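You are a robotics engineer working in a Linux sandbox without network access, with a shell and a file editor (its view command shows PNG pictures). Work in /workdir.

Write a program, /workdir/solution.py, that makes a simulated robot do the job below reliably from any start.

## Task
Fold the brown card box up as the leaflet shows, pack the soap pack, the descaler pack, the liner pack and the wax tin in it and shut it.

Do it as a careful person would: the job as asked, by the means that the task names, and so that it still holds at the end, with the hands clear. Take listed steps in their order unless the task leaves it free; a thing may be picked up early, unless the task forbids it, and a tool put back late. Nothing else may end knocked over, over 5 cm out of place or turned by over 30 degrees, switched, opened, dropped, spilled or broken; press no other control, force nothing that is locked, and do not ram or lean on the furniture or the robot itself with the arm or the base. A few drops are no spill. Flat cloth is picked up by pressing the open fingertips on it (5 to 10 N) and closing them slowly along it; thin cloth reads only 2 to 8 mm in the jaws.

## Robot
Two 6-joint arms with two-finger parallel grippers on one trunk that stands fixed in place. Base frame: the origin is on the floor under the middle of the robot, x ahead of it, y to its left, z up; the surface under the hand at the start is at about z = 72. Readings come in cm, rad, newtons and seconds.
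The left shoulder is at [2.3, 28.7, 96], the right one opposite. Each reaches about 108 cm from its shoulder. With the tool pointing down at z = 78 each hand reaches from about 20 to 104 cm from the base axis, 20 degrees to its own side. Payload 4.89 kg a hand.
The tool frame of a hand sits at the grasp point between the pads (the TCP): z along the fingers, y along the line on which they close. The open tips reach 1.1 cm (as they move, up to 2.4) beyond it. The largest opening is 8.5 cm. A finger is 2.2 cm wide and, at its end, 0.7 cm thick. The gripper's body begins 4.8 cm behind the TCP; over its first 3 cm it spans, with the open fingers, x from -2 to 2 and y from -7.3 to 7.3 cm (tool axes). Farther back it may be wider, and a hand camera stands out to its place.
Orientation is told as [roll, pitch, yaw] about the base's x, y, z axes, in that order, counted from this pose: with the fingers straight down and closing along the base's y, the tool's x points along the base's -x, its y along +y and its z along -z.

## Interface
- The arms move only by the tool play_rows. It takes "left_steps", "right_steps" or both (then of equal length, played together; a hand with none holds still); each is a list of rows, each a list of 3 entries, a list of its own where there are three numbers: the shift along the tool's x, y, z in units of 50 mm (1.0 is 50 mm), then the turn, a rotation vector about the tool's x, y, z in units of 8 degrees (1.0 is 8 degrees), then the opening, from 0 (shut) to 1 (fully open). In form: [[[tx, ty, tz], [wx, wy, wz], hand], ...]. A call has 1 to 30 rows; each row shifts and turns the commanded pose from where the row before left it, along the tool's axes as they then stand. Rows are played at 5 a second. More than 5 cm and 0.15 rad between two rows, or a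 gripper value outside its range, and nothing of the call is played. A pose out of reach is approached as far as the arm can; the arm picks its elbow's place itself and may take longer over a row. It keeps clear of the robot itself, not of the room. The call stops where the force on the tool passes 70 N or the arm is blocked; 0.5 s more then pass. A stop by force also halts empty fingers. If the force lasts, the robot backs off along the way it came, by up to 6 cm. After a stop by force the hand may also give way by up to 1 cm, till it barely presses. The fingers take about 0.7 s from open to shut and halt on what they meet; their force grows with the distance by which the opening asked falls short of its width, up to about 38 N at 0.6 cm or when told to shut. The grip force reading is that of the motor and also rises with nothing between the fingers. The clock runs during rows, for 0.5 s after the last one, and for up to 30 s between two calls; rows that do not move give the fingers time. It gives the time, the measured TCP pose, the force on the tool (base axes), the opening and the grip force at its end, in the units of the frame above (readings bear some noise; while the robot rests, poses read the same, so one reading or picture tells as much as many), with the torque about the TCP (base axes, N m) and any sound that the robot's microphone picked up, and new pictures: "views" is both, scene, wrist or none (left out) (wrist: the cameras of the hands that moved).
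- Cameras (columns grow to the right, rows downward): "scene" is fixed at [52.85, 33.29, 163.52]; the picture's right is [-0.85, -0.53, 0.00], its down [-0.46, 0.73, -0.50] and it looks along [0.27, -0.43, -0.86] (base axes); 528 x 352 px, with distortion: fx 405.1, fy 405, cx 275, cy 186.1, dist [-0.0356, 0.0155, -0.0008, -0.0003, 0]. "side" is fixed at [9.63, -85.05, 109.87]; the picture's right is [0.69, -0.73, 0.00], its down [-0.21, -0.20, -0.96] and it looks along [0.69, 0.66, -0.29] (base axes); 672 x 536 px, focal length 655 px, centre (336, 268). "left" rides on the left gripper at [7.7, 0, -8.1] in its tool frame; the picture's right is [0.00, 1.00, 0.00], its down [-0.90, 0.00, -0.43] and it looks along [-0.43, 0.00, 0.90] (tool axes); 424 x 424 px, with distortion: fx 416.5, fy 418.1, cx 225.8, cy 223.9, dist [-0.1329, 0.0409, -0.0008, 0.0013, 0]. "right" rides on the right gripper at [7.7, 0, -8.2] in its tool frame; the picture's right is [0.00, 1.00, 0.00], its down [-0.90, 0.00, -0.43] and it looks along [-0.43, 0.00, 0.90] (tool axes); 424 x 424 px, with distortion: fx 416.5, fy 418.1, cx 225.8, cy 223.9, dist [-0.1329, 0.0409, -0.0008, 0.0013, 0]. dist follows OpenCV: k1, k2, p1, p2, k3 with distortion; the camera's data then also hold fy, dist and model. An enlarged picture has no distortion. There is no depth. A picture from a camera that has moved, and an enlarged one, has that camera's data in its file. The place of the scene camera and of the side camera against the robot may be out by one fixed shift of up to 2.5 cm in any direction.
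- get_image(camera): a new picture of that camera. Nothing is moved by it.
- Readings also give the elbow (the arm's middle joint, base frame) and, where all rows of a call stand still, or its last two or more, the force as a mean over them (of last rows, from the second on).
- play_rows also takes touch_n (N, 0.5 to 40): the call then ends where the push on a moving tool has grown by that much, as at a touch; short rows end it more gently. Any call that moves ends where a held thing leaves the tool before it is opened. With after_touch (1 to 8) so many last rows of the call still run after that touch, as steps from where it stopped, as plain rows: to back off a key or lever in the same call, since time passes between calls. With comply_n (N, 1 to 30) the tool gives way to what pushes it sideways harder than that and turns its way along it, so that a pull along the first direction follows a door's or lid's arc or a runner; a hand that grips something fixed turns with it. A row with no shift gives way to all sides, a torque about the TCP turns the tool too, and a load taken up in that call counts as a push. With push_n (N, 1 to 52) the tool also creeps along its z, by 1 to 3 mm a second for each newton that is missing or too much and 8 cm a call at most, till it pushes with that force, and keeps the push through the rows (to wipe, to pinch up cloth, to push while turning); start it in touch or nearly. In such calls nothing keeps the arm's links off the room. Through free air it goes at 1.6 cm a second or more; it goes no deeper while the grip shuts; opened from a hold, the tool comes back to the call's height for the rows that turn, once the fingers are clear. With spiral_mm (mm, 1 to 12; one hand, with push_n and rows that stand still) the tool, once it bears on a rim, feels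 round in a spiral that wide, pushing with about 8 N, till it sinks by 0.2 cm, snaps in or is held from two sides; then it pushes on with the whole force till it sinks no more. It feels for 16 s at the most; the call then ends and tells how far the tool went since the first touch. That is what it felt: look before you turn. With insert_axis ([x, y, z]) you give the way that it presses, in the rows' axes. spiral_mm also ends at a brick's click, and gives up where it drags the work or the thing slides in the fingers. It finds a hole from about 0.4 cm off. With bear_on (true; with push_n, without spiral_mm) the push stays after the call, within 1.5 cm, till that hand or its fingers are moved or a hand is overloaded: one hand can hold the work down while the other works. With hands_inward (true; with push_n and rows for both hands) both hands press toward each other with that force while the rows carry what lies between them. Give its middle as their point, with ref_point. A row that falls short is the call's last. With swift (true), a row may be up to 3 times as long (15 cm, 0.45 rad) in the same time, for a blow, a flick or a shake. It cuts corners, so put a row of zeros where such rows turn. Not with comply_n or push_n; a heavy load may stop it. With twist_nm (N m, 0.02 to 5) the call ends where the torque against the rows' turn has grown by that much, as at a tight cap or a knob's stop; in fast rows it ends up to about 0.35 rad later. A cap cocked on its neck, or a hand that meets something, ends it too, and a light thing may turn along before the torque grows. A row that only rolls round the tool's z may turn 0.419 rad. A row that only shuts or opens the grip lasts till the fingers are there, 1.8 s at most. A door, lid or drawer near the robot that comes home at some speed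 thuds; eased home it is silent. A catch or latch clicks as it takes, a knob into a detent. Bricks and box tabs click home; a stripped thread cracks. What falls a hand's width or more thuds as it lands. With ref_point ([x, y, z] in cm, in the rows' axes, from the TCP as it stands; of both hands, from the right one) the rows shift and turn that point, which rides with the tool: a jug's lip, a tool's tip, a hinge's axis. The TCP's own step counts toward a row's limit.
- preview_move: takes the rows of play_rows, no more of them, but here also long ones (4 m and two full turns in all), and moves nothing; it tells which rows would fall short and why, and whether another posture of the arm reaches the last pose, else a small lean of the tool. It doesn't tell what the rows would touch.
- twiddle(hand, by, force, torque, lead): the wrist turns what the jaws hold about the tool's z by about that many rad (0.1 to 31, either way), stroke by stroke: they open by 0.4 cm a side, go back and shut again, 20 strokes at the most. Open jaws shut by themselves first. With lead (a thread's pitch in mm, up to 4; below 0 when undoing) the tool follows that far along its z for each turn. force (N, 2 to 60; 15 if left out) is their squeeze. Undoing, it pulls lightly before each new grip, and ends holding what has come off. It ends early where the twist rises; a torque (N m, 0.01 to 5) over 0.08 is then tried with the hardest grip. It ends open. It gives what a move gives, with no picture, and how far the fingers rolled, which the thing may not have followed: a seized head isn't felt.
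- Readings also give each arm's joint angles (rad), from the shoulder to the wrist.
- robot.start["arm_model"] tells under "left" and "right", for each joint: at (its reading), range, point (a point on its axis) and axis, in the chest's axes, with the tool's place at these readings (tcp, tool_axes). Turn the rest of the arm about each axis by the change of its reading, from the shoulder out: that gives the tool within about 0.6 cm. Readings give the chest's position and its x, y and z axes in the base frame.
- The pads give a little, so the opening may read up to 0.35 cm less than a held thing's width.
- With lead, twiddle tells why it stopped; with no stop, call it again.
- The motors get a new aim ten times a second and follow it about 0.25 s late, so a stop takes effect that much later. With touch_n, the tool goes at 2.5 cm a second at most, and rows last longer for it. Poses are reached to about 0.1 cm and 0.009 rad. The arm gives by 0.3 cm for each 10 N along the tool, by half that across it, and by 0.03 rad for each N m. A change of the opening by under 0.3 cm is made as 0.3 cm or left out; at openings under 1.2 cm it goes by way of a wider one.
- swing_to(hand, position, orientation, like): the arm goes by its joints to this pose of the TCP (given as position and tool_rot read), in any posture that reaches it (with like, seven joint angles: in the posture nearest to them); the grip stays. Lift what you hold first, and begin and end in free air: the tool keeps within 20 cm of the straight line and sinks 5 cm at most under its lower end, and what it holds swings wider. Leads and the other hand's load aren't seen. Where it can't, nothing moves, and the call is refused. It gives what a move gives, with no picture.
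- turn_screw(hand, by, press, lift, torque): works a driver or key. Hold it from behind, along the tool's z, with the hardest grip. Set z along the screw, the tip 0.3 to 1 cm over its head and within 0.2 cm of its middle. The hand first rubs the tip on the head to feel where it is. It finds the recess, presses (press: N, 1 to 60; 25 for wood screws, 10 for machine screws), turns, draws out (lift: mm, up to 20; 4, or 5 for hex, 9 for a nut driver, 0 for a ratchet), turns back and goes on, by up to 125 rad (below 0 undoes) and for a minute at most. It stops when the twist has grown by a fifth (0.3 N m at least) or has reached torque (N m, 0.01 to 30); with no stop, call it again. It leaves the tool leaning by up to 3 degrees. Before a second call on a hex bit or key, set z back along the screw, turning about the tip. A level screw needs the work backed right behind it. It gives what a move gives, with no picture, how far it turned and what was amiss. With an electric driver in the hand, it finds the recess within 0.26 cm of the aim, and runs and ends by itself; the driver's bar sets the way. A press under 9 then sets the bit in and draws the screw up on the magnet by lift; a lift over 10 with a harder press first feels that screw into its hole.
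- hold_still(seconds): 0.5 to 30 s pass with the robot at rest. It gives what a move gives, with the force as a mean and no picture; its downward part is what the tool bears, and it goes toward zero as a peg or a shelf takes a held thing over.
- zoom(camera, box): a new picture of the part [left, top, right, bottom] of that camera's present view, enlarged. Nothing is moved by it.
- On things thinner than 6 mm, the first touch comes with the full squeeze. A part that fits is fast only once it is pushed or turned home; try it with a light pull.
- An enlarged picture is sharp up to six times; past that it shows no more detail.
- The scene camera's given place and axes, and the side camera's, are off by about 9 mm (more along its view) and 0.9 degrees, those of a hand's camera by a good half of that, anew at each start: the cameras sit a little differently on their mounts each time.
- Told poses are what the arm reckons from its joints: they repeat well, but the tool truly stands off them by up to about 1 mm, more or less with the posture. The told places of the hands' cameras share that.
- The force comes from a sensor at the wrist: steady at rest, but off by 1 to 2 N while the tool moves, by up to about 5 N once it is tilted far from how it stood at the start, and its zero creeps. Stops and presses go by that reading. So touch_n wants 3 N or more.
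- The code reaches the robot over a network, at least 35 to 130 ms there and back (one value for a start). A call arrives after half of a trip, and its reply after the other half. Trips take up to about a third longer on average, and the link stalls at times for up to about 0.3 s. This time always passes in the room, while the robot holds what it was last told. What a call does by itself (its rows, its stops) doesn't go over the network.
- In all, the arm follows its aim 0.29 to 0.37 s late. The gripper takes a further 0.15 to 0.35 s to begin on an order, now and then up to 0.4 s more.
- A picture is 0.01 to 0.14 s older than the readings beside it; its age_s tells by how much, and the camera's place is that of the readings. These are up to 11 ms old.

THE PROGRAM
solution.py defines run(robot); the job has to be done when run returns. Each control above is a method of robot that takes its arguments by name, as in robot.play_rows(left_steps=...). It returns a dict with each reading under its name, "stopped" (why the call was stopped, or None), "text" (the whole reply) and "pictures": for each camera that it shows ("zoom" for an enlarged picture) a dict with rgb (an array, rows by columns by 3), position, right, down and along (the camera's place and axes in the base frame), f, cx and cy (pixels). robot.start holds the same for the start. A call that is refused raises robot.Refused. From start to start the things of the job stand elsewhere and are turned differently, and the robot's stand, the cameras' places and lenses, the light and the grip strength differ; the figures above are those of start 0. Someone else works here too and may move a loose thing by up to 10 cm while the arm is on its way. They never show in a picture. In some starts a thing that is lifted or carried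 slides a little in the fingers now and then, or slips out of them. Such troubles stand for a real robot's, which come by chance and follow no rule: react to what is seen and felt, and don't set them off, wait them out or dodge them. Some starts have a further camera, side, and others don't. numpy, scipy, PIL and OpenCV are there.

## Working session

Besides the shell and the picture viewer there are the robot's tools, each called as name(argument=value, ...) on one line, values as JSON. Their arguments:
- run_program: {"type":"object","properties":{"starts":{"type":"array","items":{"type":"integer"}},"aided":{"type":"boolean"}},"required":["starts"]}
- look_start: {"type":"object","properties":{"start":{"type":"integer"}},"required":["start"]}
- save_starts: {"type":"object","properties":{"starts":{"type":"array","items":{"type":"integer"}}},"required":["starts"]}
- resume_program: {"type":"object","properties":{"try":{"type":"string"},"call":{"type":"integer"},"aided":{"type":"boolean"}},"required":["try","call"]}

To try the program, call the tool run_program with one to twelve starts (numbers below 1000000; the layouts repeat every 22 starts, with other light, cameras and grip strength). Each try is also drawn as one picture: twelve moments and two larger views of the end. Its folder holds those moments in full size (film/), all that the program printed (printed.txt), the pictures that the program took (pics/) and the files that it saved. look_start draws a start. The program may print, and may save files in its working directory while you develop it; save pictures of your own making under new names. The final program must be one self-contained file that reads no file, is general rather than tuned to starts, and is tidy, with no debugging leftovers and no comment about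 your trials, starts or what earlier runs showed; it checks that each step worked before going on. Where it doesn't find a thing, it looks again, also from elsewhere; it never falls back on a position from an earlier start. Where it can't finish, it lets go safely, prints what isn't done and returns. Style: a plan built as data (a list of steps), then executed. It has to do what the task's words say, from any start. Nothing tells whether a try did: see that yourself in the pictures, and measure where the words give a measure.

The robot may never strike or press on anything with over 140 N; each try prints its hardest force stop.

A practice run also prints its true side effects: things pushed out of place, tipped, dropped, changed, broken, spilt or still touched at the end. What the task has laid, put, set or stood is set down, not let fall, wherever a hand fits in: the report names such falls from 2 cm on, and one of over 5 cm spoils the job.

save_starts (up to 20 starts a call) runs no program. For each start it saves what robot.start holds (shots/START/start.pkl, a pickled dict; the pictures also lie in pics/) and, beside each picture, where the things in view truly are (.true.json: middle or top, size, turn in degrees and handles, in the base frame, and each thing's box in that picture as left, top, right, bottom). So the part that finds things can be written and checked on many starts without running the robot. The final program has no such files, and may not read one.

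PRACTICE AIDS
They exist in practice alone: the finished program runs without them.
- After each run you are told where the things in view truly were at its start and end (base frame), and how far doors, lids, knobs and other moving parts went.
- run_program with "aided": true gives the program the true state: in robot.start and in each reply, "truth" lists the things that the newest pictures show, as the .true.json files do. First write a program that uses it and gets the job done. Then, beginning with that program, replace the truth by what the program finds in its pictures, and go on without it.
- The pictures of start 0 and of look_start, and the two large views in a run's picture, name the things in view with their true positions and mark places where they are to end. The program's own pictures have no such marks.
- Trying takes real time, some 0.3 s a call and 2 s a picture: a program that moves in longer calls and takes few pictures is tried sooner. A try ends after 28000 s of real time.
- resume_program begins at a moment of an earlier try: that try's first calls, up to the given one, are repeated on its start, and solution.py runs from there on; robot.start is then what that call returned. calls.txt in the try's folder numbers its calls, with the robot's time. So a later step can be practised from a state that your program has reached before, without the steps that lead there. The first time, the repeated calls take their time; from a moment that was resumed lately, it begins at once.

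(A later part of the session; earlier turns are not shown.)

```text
truly, at the end (base frame, cm): brown card box middle [58.4, -22.6, 72.1], turned 179.0 degrees; soap pack middle [55.5, -19.9, 73.3], turned 88.0 degrees; brown card box inside top [58.4, -22.7, 72.3], turned 179.0 degrees; descaler pack middle [61.6, -26.1, 73.2], turned 179.0 degrees; liner pack middle [61.9, -19.6, 73.3], turned -91.0 degrees; wax tin middle [55.2, -26.2, 73.2], turned -109.0 degrees; brown card box wall top middle [58.5, -14.5, 77.1], turned to 80.8 degrees (shut 90.0, open 0.0); brown card box inner wall middle [58.5, -14.8, 74.7], turned to 99.6 degrees (shut 90.0, open 0.0); brown card box lid middle [58.4, -23.3, 76.8], turned to 94.3 degrees (shut 90.0, open 0.0); brown card box front wall middle [58.5, -14.1, 74.6], turned to 89.6 degrees (shut 90.0, open 0.0); brown card box lid flap middle [58.5, -15.2, 74.5], turned to 83.9 degrees (shut 90.0, open 0.0); brown card box right front ear middle [52.8, -14.4, 74.6], turned to 89.6 degrees (shut 90.0, open 0.0); brown card box left front ear middle [64.3, -14.6, 74.6], turned to 89.6 degrees (shut 90.0, open 0.0); brown card box right lid wing middle [50.5, -22.9, 74.9], turned to 98.9 degrees (shut 90.0, open 0.0); brown card box left lid wing middle [66.2, -23.1, 74.9], turned to 99.9 degrees (shut 90.0, open 0.0); brown card box right side middle [49.7, -22.4, 74.6], turned to 89.7 degrees (shut 90.0, open 0.0)
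truly, parts that move: brown card box right side turns from 90 (shut) to 0 (open) degrees: 0 at the start, 0 to 159.2 on the way, 89.7 at the end; brown card box right front ear turns from 90 (shut) to 0 (open) degrees: -0 at the start, -72.6 to 144.3 on the way, 89.6 at the end; brown card box right back ear turns from 90 (shut) to 0 (open) degrees: 0 at the start, -72.5 to 172 on the way, 89.4 at the end; brown card box front wall turns from 90 (shut) to 0 (open) degrees: -0 at the start, -0.1 to 90.6 on the way, 89.6 at the end; brown card box back wall turns from 90 (shut) to 0 (open) degrees: -0 at the start, -0.3 to 90.6 on the way, 87.6 at the end; brown card box wall top turns from 90 (shut) to 0 (open) degrees: -0 at the start, -0 to 81.4 on the way, 80.8 at the end; brown card box inner wall turns from 90 (shut) to 0 (open) degrees: 0 at the start, 0 to 147.9 on the way, 99.6 at the end; brown card box right lid wing turns from 90 (shut) to 0 (open) degrees: 0 at the start, 0 to 172 on the way, 98.9 at the end
-12.8 -37.3   0.9] soap err=[-0.2 -0.1  0.1] at [-24.2 -16.9   1. ] line err=[-0.1 -0.1  0.6] at [  0.4 -49.2   1. ]
[18] bring the box to where both 
  [36] seen err=(-0.09,-0.07,0.1) rs=57/52
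  [55] seen err=(-0.14,-0.03,0.0)
[55] raise the right side
  [67] seen err=(-0.11,-0.06,0.2) rs=84/83 rbe=-35/-37 rfe=-35/-35
[67] raise the left side
  [82] seen err=(-0.15,-0.05,0.2) ls=83/82 lbe=-34/-35 lfe=-34/-34
[82] turn the back ears in
  [95] seen err=(-0.11,-0.06,0.3) rbe=75/80 lbe=74/85
[95] turn the front ears in
  [108] seen err=(-0.10,-0.07,0.3) rs=79/78 rfe=76/82 ls=80/78 lfe=76/81
[108] crease the inner wall
  [122] seen err=(-0.14,-0.07,-0.5) fw=4/0 iw=78/83
[122] raise the front wall and loc
  [145] seen err=(-0.09,-0.02,0.1) fw=90/91 wt=80/81 iw=99/98 rs=89/88 rbe=75/87 rfe=90/86 ls=89/87 lfe=90/88
[145] square the back ears
  [157] seen err=(-0.11,-0.03,-0.5) rbe=93/98 lbe=93/96
[157] fold the lid's right wing up
  [174] seen err=(-0.16,-0.05,0.4) rw=100/109
[174] fold the lid's left wing up
  [190] seen err=(-0.16,-0.06,0.4) lw=100/115
[190] fold the lid's flap up
  [205] seen err=(-0.17,-0.10,0.4) flap=48/49
[205] pack the wax tin
  [210] take wax  err=[0.1 0.  0. ] at [-33.6 -34.4   3.9] left tilt 0 w 5.4
  [216] located wax  err=[-0.1 -0.4  0. ] at [3.  3.6 1.2]
  [219] seen err=(-0.16,-0.11,0.4) lbe=93/102
[219] pack the descaler pack
  [224] take desc err=[ 0.   0.1 -0.4] at [-21.4 -30.8   3.9] right tilt 0 w 4.2
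  [230] located desc err=[ 0.9  0.  -1.3] at [-3.4  3.3  1.2]
  [233] seen err=(-0.14,-0.12,0.3) rbe=93/103
[233] pack the soap pack
  [238] take soap err=[ 0.   0.  -0.6] at [-37.  -13.4   4. ] right tilt 20 w 4.5
  [244] located soap err=[-0.  -0.  -0.2] at [-17.3 -19.5   1. ]
  [249] take soap err=[0.  0.  0.1] at [-17.3 -19.4   4. ] left tilt 0 w 4.5
  [255] located soap err=[-0.1 -0.2 -0.6] at [ 2.7 -2.8  1.3]
  [258] seen err=(-0.15,-0.12,0.3)
[258] pack the liner pack
  [263] take line err=[0.1 0.  0.4] at [ -5.9 -39.5   4. ] right tilt 0 w 4.4
  [281] located line err=[ 0.2 -0.   0.3] at [-3.6 -3.1  1.3]
  [284] seen err=(-0.14,-0.14,0.3)
[284] lift the lid
  [297] seen err=(-0.21,-0.14,0.2) wt=80/87 bw=-0/19 flap=48/103
[297] shut the lid
  [317] seen err=(-0.08,-0.16,0.1) bw=88/89 lid=94/87 flap=86/88 rbe=90/105
shut the lid: the lid does not stay shut
  [320] seen err=(-0.08,-0.17,0.1)
  [340] seen err=(-0.17,-0.10,-0.0) fw=90/86 lbe=89/107
shut the lid: the lid does not stay shut
GAVE UP
end 340 calls 3655 s sim 887.9

start 3: the program ran to its end; ended at 706 s after 277 calls; force stops 1, the hardest at 70 N; side effects: none; picture: runs/045_start3/film.png
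truly, at the start (base frame, cm): brown card box middle [77.5, -35.2, 72.1], turned 77.0 degrees; soap pack middle [62.6, -4.1, 73.0], turned -155.0 degrees; brown card box inside top [77.3, -35.2, 72.3], turned 77.0 degrees; descaler pack middle [61.6, 13.8, 72.9], turned 161.0 degrees; liner pack middle [74.3, -2.6, 73.0], turned -65.0 degrees; wax tin middle [92.4, -9.7, 72.9], turned -175.0 degrees; brown card box left back ear middle [64.4, -43.5, 72.1], turned to 0.0 degrees (shut 90.0, open 0.0); brown card box back wall middle [66.9, -32.7, 72.1], turned to -0.0 degrees (shut 90.0, open 0.0); brown card box left lid wing middle [54.2, -40.0, 72.1], turned to 0.0 degrees (shut 90.0, open 0.0); brown card box lid middle [56.9, -30.3, 72.1], turned to 0.0 degrees (shut 90.0, open 0.0); brown card box left side middle [74.9, -46.1, 72.1], turned to 0.0 degrees (shut 90.0, open 0.0); brown card box right back ear middle [69.6, -21.9, 72.1], turned to 0.0 degrees (shut 90.0, open 0.0); brown card box lid flap middle [47.2, -28.0, 72.1], turned to 0.0 degrees (shut 90.0, open 0.0); brown card box right lid wing middle [58.9, -20.4, 72.1], turned to 0.0 degrees (shut 90.0, open 0.0); lift rod middle [73.4, 34.7, 82.8], turned -90.0 degrees; brown card box right side middle [80.1, -24.4, 72.1], turned to 0.0 degrees (shut 90.0, open 0.0)
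truly, at the end (base frame, cm): brown card box middle [56.6, -22.5, 72.1], turned -176.0 degrees; soap pack middle [53.0, -19.9, 73.3], turned 94.0 degrees; brown card box inside top [56.6, -22.7, 72.3], turned -176.0 degrees; descaler pack middle [59.9, -25.6, 73.2], turned -175.0 degrees; liner pack middle [74.3, -2.6, 73.0], turned -65.0 degrees; wax tin middle [53.6, -26.7, 73.2], turned 123.0 degrees; brown card box wall top middle [56.0, -14.4, 77.1], turned to 80.4 degrees (shut 90.0, open 0.0); brown card box inner wall middle [56.0, -14.8, 74.7], turned to 98.7 degrees (shut 90.0, open 0.0); brown card box front wall middle [56.0, -14.1, 74.6], turned to 89.5 degrees (shut 90.0, open 0.0); brown card box right front ear middle [50.2, -14.8, 74.7], turned to 89.7 degrees (shut 90.0, open 0.0); brown card box left front ear middle [61.8, -14.0, 74.7], turned to 89.8 degrees (shut 90.0, open 0.0); brown card box lid flap middle [58.8, -52.9, 73.6], turned to 47.0 degrees (shut 90.0, open 0.0); brown card box right lid wing middle [50.3, -44.6, 74.0], turned to 100.3 degrees (shut 90.0, open 0.0); brown card box left lid wing middle [66.0, -43.4, 74.0], turned to 100.4 degrees (shut 90.0, open 0.0); brown card box lid middle [58.1, -43.7, 72.2], turned to -0.0 degrees (shut 90.0, open 0.0); brown card box right side middle [47.9, -23.1, 74.6], turned to 88.7 degrees (shut 90.0, open 0.0)
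truly, parts that move: brown card box left back ear turns from 90 (shut) to 0 (open) degrees: 0 at the start, -71.8 to 172 on the way, 92.8 at the end; brown card box back wall turns from 90 (shut) to 0 (open) degrees: -0 at the start, -0.7 to 0.1 on the way, 0 at the end; brown card box left lid wing turns from 90 (shut) to 0 (open) degrees: 0 at the start, 0 to 172 on the way, 100.4 at the end; brown card box lid turns from 90 (shut) to 0 (open) degrees: 0 at the start, 0 to 0.2 on the way, -0 at the end; brown card box left side turns from 90 (shut) to 0 (open) degrees: 0 at the start, 0 to 159.1 on the way, 88.7 at the end; brown card box right back ear turns from 90 (shut) to 0 (open) degrees: 0 at the start, -71.4 to 172 on the way, 92.1 at the end; brown card box lid flap turns from 90 (shut) to 0 (open) degrees: 0 at the start, 0 to 93.7 on the way, 47 at the end; brown card box right lid wing turns from 90 (shut) to 0 (open) degrees: 0 at the start, 0 to 172 on the way, 100.3 at the end
 ]
[18] bring the box to where both 
  [23] take soap err=[-0.  0.  0.] at [26.9 21.7  4. ] left tilt 0 w 4.5
  [29] located soap err=[ 0.  -0.1  0.2] at [36.2 21.6  1. ]
  [46] seen err=(-0.05,-0.14,-0.4) ls=58/55
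  [66] seen err=(-0.06,-0.11,0.1)
[66] raise the right side
  [80] seen err=(0.03,-0.12,0.2) rs=83/82 rbe=-34/-36 rfe=-34/-34
[80] raise the left side
  [90] seen err=(-0.00,-0.13,0.2) ls=82/81 lbe=-34/-36 lfe=-34/-34
[90] turn the back ears in
  [102] seen err=(0.03,-0.17,0.2) rbe=73/86 lbe=74/91
[102] turn the front ears in
  [115] seen err=(0.04,-0.06,0.2) rs=79/78 rfe=74/82 ls=78/77 lfe=74/83
[115] crease the inner wall
  [129] seen err=(0.03,-0.08,0.5) fw=5/0 iw=78/82
[129] raise the front wall and loc
  [153] seen err=(0.03,-0.09,0.0) fw=90/92 wt=80/82 iw=99/98 rs=89/88 rfe=90/88 ls=89/87 lfe=90/90
[153] square the back ears
  [165] seen err=(0.03,-0.16,0.4) rbe=92/98 lbe=93/98
[165] fold the lid's right wing up
fold the lid's right wing up: stopped in row 3 (right hand): the force on the tool passed its limit at 70 N (the readings are from after the stop); the commanded pose is now the measured one
  [178] seen err=(0.04,-0.11,0.4)
  [193] seen err=(-0.08,-0.11,0.1) rw=100/115
[193] fold the lid's left wing up
  [209] seen err=(-0.06,-0.12,0.1) lw=100/109
[209] fold the lid's flap up
  [224] seen err=(-0.06,-0.13,0.1) flap=47/47 rbe=92/103 lbe=93/104
[224] pack the wax tin
  [229] take wax  err=[0. 0. 0.] at [-36.7 -10.1   3.9] right tilt 20 w 5.4
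  [235] located wax  err=[ 0.1 -0.   0. ] at [-22.9 -10.    0.9]
  [240] take wax  err=[ 0.1 -0.   0. ] at [-22.8  -9.9   4. ] right tilt 0 w 5.4
  [246] located wax  err=[0.3 0.  0. ] at [3.2 3.9 1.2]
  [249] seen err=(-0.09,-0.14,0.2)
[249] pack the descaler pack
  [254] take desc err=[ 0.  -0.   0.2] at [ -7.7 -35.9   3.9] right tilt 0 w 4.2
  [260] located desc err=[ 0.4 -0.1 -1.7] at [-3.2  3.2  1.2]
  [263] seen err=(-0.07,-0.14,0.2)
[263] pack the soap pack
  [268] take soap err=[ 0.   0.  -0.1] at [-10.5 -26.9   4. ] left tilt 0 w 4.5
  [274] located soap err=[ 0.1  1.  -1.4] at [ 3.3 -3.   1.3]
pack the soap pack: the soap pack does not lie in the box
  [277] seen err=(-0.02,-0.13,0.1) rw=100/109 lbe=93/109
  [277] take soap err=[ 0.1  1.  -1.4] at [ 3.4 -3.   1.3] False
  [277] take soap err=[ 0.1  1.  -1.4] at [ 3.4 -3.   1.3] False
  [277] take soap err=[ 0.1  1.  -1.4] at [ 3.4 -3.   1.3] False
pack the soap pack: no hand reaches the soap pack
GAVE UP
end 277 calls 2580 s sim 706.0
```

```bash
cd /workdir && ls && wc -l src/*.py
```

```text
b.py
dev.py
devlib.py
dry.py
e1.py
e2.py
lay.py
lib.py
montage.py
offline.py
ops.py
pics
rect.py
runs
shots
solution.py
src
start0
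t_col.py
t_dims.py
t_fit.py
t_item.py
t_lay.py
t_lev.py
t_map.py
t_reach.py
v
  103 src/a_head.py
  195 src/b_arms.py
   89 src/c_model.py
  249 src/d_eyes.py
  191 src/e_layout.py
  200 src/f_work.py
  398 src/g_steps.py
 1425 total
```

```bash
cd /workdir && cat src/a_head.py src/b_arms.py
```

```text
"""Fold the brown card box, pack the four things in it and shut it.

Lengths are in cm, angles in degrees and forces in N. Places on the box are (u, v, z) from the
middle of its base: u toward its right side, v toward the lid and z up from the table.
"""
import itertools
import re
from collections import namedtuple

import cv2
import numpy as np
from scipy import ndimage
from scipy.optimize import least_squares
from scipy.spatial.distance import cdist
from scipy.spatial.transform import Rotation

HANDS = ("left", "right")
TABLE = 72.0
OPEN = 8.5
UP = np.array([0.0, 0.0, 1.0])
DOWN = np.diag([-1.0, 1.0, -1.0])


class Trouble(Exception):
    """A step did not go as it should."""


def require(condition, trouble):
    if not condition:
        raise Trouble(trouble)


# ---------------------------------------------------------------- geometry

def vec(*values):
    return np.array(values, float)


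def unit(v):
    return np.asarray(v, float) / np.linalg.norm(v)


def sin(angle):
    return np.sin(np.radians(angle))


def cos(angle):
    return np.cos(np.radians(angle))


def heading(v):
    return np.degrees(np.arctan2(v[1], v[0]))


def wrap(angle, middle=0.0, period=360.0):
    return (angle - middle + period / 2) % period - period / 2 + middle


def turn(axis, angle):
    return Rotation.from_rotvec(unit(axis) * np.radians(angle)).as_matrix()


def yawed(angle):
    return np.array([[cos(angle), -sin(angle), 0], [sin(angle), cos(angle), 0], [0, 0, 1]])


def tool_axes(camera, lean=(1, 0), tilt=0.0):
    """Fingers down with the camera toward `camera`, then the wrist leant by `tilt` toward `lean`."""
    return turn((-lean[1], lean[0], 0), tilt) @ yawed(heading(camera) + 180) @ DOWN


def tip_reach(gap):
    """How far the fingertips reach beyond the TCP at this opening."""
    return float(np.interp(gap / OPEN, [0, 0.25, 0.5, 0.75, 1], [2.4, 2.35, 2.15, 1.75, 1.1]))


# A place of the TCP, the tool's axes, the opening, and the least number of rows to get there.
Pose = namedtuple("Pose", "p R gap rows", defaults=(None, None, None, 1))
STILL = Pose(rows=3)


def raised(pose, height):
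    return pose._replace(p=pose.p + UP * height)


class Frame:
    """A place and a turn on the table."""

    def __init__(self, x, y, yaw):
        self.origin, self.yaw, self.axes = vec(x, y, TABLE), float(yaw), yawed(yaw)

    def to_world(self, points):
        return np.asarray(points, float) @ self.axes.T + self.origin

    def to_local(self, points):
        return (np.asarray(points, float) - self.origin) @ self.axes

    def tip(self, point, axes, gap=0.0, offset=(0, 0, 0), rows=1):
        """The pose that puts the fingertips' middle (plus `offset`, in tool axes) on `point`."""
        R = self.axes @ axes
        return Pose(self.to_world(point) - R @ (vec(0, 0, tip_reach(gap)) + offset), R, gap, rows)


# ---------------------------------------------------------------- arms

CROSSING = 27.0


class Reach:
    """What one arm reaches with its elbow up and its wrist pointing outward."""

    def __init__(self, model, chest):
        point, axis = np.array(model["point"]), np.array(model["axis"])
        self.shoulder = point[0] + chest
        normal = axis[1]
        self.upper, self.fore = (np.linalg.norm(np.cross(point[b] - point[a], normal)) for a, b in ((1, 3), (3, 4)))
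        self.offset = (point[5] - point[0]) @ normal
        self.wrist = abs((point[6] - point[5]) @ axis[5])
        self.tool = abs((model["tcp"] - point[5]) @ axis[6])
        self.roll_limit = np.degrees(model["range"][6][1])

    def wrist_joints(self, p, R):
        """The arm's bearing, and its three wrist joints from the shoulder, the forearm's end first."""
        last = p - self.tool * R[:, 2] - self.shoulder
        bearing = heading(last) - np.degrees(np.arcsin(self.offset / max(np.hypot(*last[:2]), 15.0)))
        normal = vec(-sin(bearing), cos(bearing), 0)
        middle = last - self.wrist * unit(np.cross(R[:, 2], normal))
        return bearing, middle - self.offset * normal, middle, last

    def posture(self, p, R):
        """The arm's bearing, its span from shoulder to wrist and the roll of its last joint."""
        bearing, first, middle, last = self.wrist_joints(p, R)
        return bearing, np.linalg.norm(first), heading((middle - last) @ R)

    def balls(self, pose):
        """The middles and radii of balls that cover the hand, the wrist and the forearm."""
        hand = [(0, 0, -7, 3.5), (0, 0, -13, 4.2), (0, 0, -19, 4.2), (7.7, 0, -9.7, 2.6), (-4, 0, -10, 2.4)]
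        for s in (1, -1):
            hand += [(x, s * (pose.gap / 2 + 0.6), tip_reach(pose.gap) - 0.7, 0.7) for x in (-0.5, 0.5)]
            hand += [(0, s * (pose.gap / 2 + 1.2), -2, 1.5), (0, s * (3.9 + pose.gap / 9), -6.5, 2.4)]
        hand = np.array(hand)
        _, first, middle, last = self.wrist_joints(pose.p, pose.R)
        span = np.linalg.norm(first)
        along = (span ** 2 + self.upper ** 2 - self.fore ** 2) / (2 * span)
        rise = np.sqrt(max(self.upper ** 2 - along ** 2, 0))
        elbow = first / span * along + unit(np.cross(first, np.cross(UP, first))) * rise
        arm = self.shoulder + np.array([last, middle, (first + middle) / 2, *np.linspace(first, elbow, 7)])
        return np.concatenate([hand[:, :3] @ pose.R.T + pose.p, arm]), np.append(hand[:, 3], [5.5] * len(arm))

    def margin(self, poses):
        """The least reach to spare over these poses; four degrees of roll count as a centimetre."""
        spare = []
        for pose in poses:
            _, span, roll = self.posture(pose.p, pose.R)
            spare.append(min(self.upper + self.fore - span, span - 22, (self.roll_limit - abs(roll)) / 4))
        return min(spare)

    def split(self, p, R):
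        """The tool's axes as a lean and a yaw, so that blending them never passes the roll limit."""
        axis = np.cross(-UP, R[:, 2])
        size = np.linalg.norm(axis)
        lean = axis / size * np.arctan2(size, -R[2, 2]) if size > 1e-9 else np.zeros(3)
        upright = Rotation.from_rotvec(lean).as_matrix().T @ R @ DOWN
        bearing, _, roll = self.posture(p, R)
        return np.append(lean, np.radians(wrap(heading(upright[:, 0]), bearing + roll)))

    @staticmethod
    def join(parts):
        return Rotation.from_rotvec(parts[:3]).as_matrix() @ yawed(np.degrees(parts[3])) @ DOWN


def room_between(a, b):
    """The least distance between two sets of balls."""
    return np.min(cdist(a[0], b[0]) - a[1][:, None] - b[1])


class Arms:
    """Both arms, moved by absolute poses. `aim` is what each was last told."""

    def __init__(self, robot):
        self.robot, self.reading, self.clicks = robot, robot.start, 0
        chest = np.array(robot.start["chest position"])
        self.reach = {h: Reach(robot.start["arm_model"][h], chest) for h in HANDS}
        self.aim = {h: self.pose(h) for h in HANDS}
        self.zero = {h: np.zeros(3) for h in HANDS}

    def call(self, name, **arguments):
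        try:
            reply = getattr(self.robot, name)(**arguments)
        except self.robot.Refused as refusal:
            raise Trouble(f"{name} was refused: {refusal}")
        if "left_position" in reply:
            self.reading = reply
        self.clicks += sum(line.count("click") for line in reply["text"].split("\n") if line.startswith("heard"))
        return reply

    def pose(self, hand):
        R = Rotation.from_euler("xyz", self.reading[hand + "_tool_rot"]).as_matrix() @ DOWN
        return Pose(vec(*self.reading[hand + "_position"]), R, float(np.clip(self.gap(hand), 0, OPEN)))

    def gap(self, hand):
        return self.reading[hand + "_finger_gap"]

    def force(self, hand):
        return self.reading.get(hand + "_mean force", self.reading[hand + "_force"]) - self.zero[hand]

    def rows(self, ways, step):
        """Each hand's way cut into equally many short rows, starting at its aim."""
        rows = {hand: [self.aim[hand]] for hand in ways}
        for targets in itertools.zip_longest(*ways.values(), fillvalue=Pose()):
            legs, count = {}, 1
            for hand, target in zip(ways, targets):
                a = rows[hand][-1]
                b = Pose(*(old if new is None else new for old, new in zip(a, target)))
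                qa, qb = (self.reach[hand].split(q.p, q.R) for q in (a, b))
                swing = np.linalg.norm((qb - qa)[:3]) + abs(qb[3] - qa[3])
                count = max(count, b.rows, np.linalg.norm(b.p - a.p) / step, swing / 0.14)
                legs[hand] = a, b, qa, qb
            count = int(np.ceil(count - 1e-6))
            for hand, (a, b, qa, qb) in legs.items():
                rows[hand] += [Pose(a.p + (b.p - a.p) * k, Reach.join(qa + (qb - qa) * k), b.gap)
                               for k in np.arange(1, count + 1) / count]
        return rows

    def move(self, ways, step=3.0, carrying=False, **options):
        """Play each hand's list of poses. Tells whether the move was ended by the touch asked for."""
        rows = self.rows(ways, step)
        total = len(next(iter(rows.values()))) - 1
        for first in range(0, total, 30):
            last = min(total, first + 30)
            steps = {hand + "_steps": [[(a.R.T @ (b.p - a.p) / 5).tolist(),
                                        (Rotation.from_matrix(a.R.T @ b.R).as_rotvec(degrees=True) / 8).tolist(),
                                        float(b.gap / OPEN)]
                                       for a, b in zip(way[first:last], way[first + 1:last + 1])]
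                     for hand, way in rows.items()}
            reply = self.call("play_rows", views="none", **steps, **options)
            stop = reply["stopped"] or next((key for key in reply if "out of reach" in key), None)
            if not stop:
                self.aim.update({hand: way[last] for hand, way in rows.items()})
                continue
            row = re.search(r"row (\d+)", stop)
            done = min(first + int(row.group(1)), last) if row else last
            self.aim.update({hand: self.pose(hand)._replace(gap=way[done].gap) for hand, way in rows.items()})
            if "held thing left" in stop and not carrying:
                return self.move({h: way[min(done + 1, total):] for h, way in rows.items()}, step, **options)
            if "as much as was asked" in stop:
                return True
            raise Trouble(stop)
        return False

    def go(self, hand, *poses, **options):
        return self.move({hand: poses}, **options)

    def settle(self, *hands):
        """In free air: zero the force, and take the aim from where the hand has come to rest."""
        for hand in hands:
            aim, actual = self.aim[hand], self.pose(hand)
            if np.linalg.norm(self.force(hand) + self.zero[hand]) < 7:
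                self.zero[hand] = self.zero[hand] + self.force(hand)
                if np.linalg.norm(actual.p - aim.p) > 0.13:
                    aim = aim._replace(p=actual.p)
                if Rotation.from_matrix(actual.R.T @ aim.R).magnitude() > 0.015:
                    aim = aim._replace(R=actual.R)
                self.aim[hand] = aim

    def above(self, hand, pose):
        """The pose lifted to the crossing height, or as far as the arm reaches."""
        lifted = [Pose(vec(*pose.p[:2], max(pose.p[2], TABLE + z)), pose.R, pose.gap) for z in (CROSSING, 21, 15, 12)]
        return next((q for q in lifted if self.reach[hand].margin([q]) > 0.7), lifted[-1])

    def nearest(self, hand, pose):
        """The pose, drawn toward the shoulder till the arm reaches it."""
        inward = unit((self.reach[hand].shoulder - pose.p) * (1, 1, 0))
        drawn = [pose._replace(p=pose.p + inward * length) for length in range(0, 40, 2)]
        return next((q for q in drawn if self.reach[hand].margin([q]) > 1), pose)

    def apart(self, ways):
        """The least room between the two arms while they play these poses."""
        rows = self.rows({hand: ways.get(hand, []) for hand in HANDS}, 4.8)
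        return min(room_between(*(self.reach[hand].balls(pose) for hand, pose in zip(HANDS, pair)))
                   for pair in zip(*rows.values()))

    def ascent(self, hand, pose):
        """The way up from a pose to the height at which the hand crosses over things."""
        above = self.above(hand, pose)
        if above.p[2] >= TABLE + CROSSING:
            return [above]
        return [above, self.nearest(hand, raised(above, TABLE + CROSSING - above.p[2]))]

    def travel(self, targets):
        """Up, across and down to each hand's target: together, or one after the other where that is roomier."""
        ways = {hand: self.ascent(hand, self.aim[hand]) + self.ascent(hand, target)[::-1] + [target, STILL]
                for hand, target in targets.items()}
        orders = [ways] + [{**ways, late: [Pose()] * 2 + ways[late]} for late in ways if len(ways) > 1]
        self.move(max(orders, key=lambda order: min(self.apart(order), 3)), step=4.8)
        self.settle(*targets)
```

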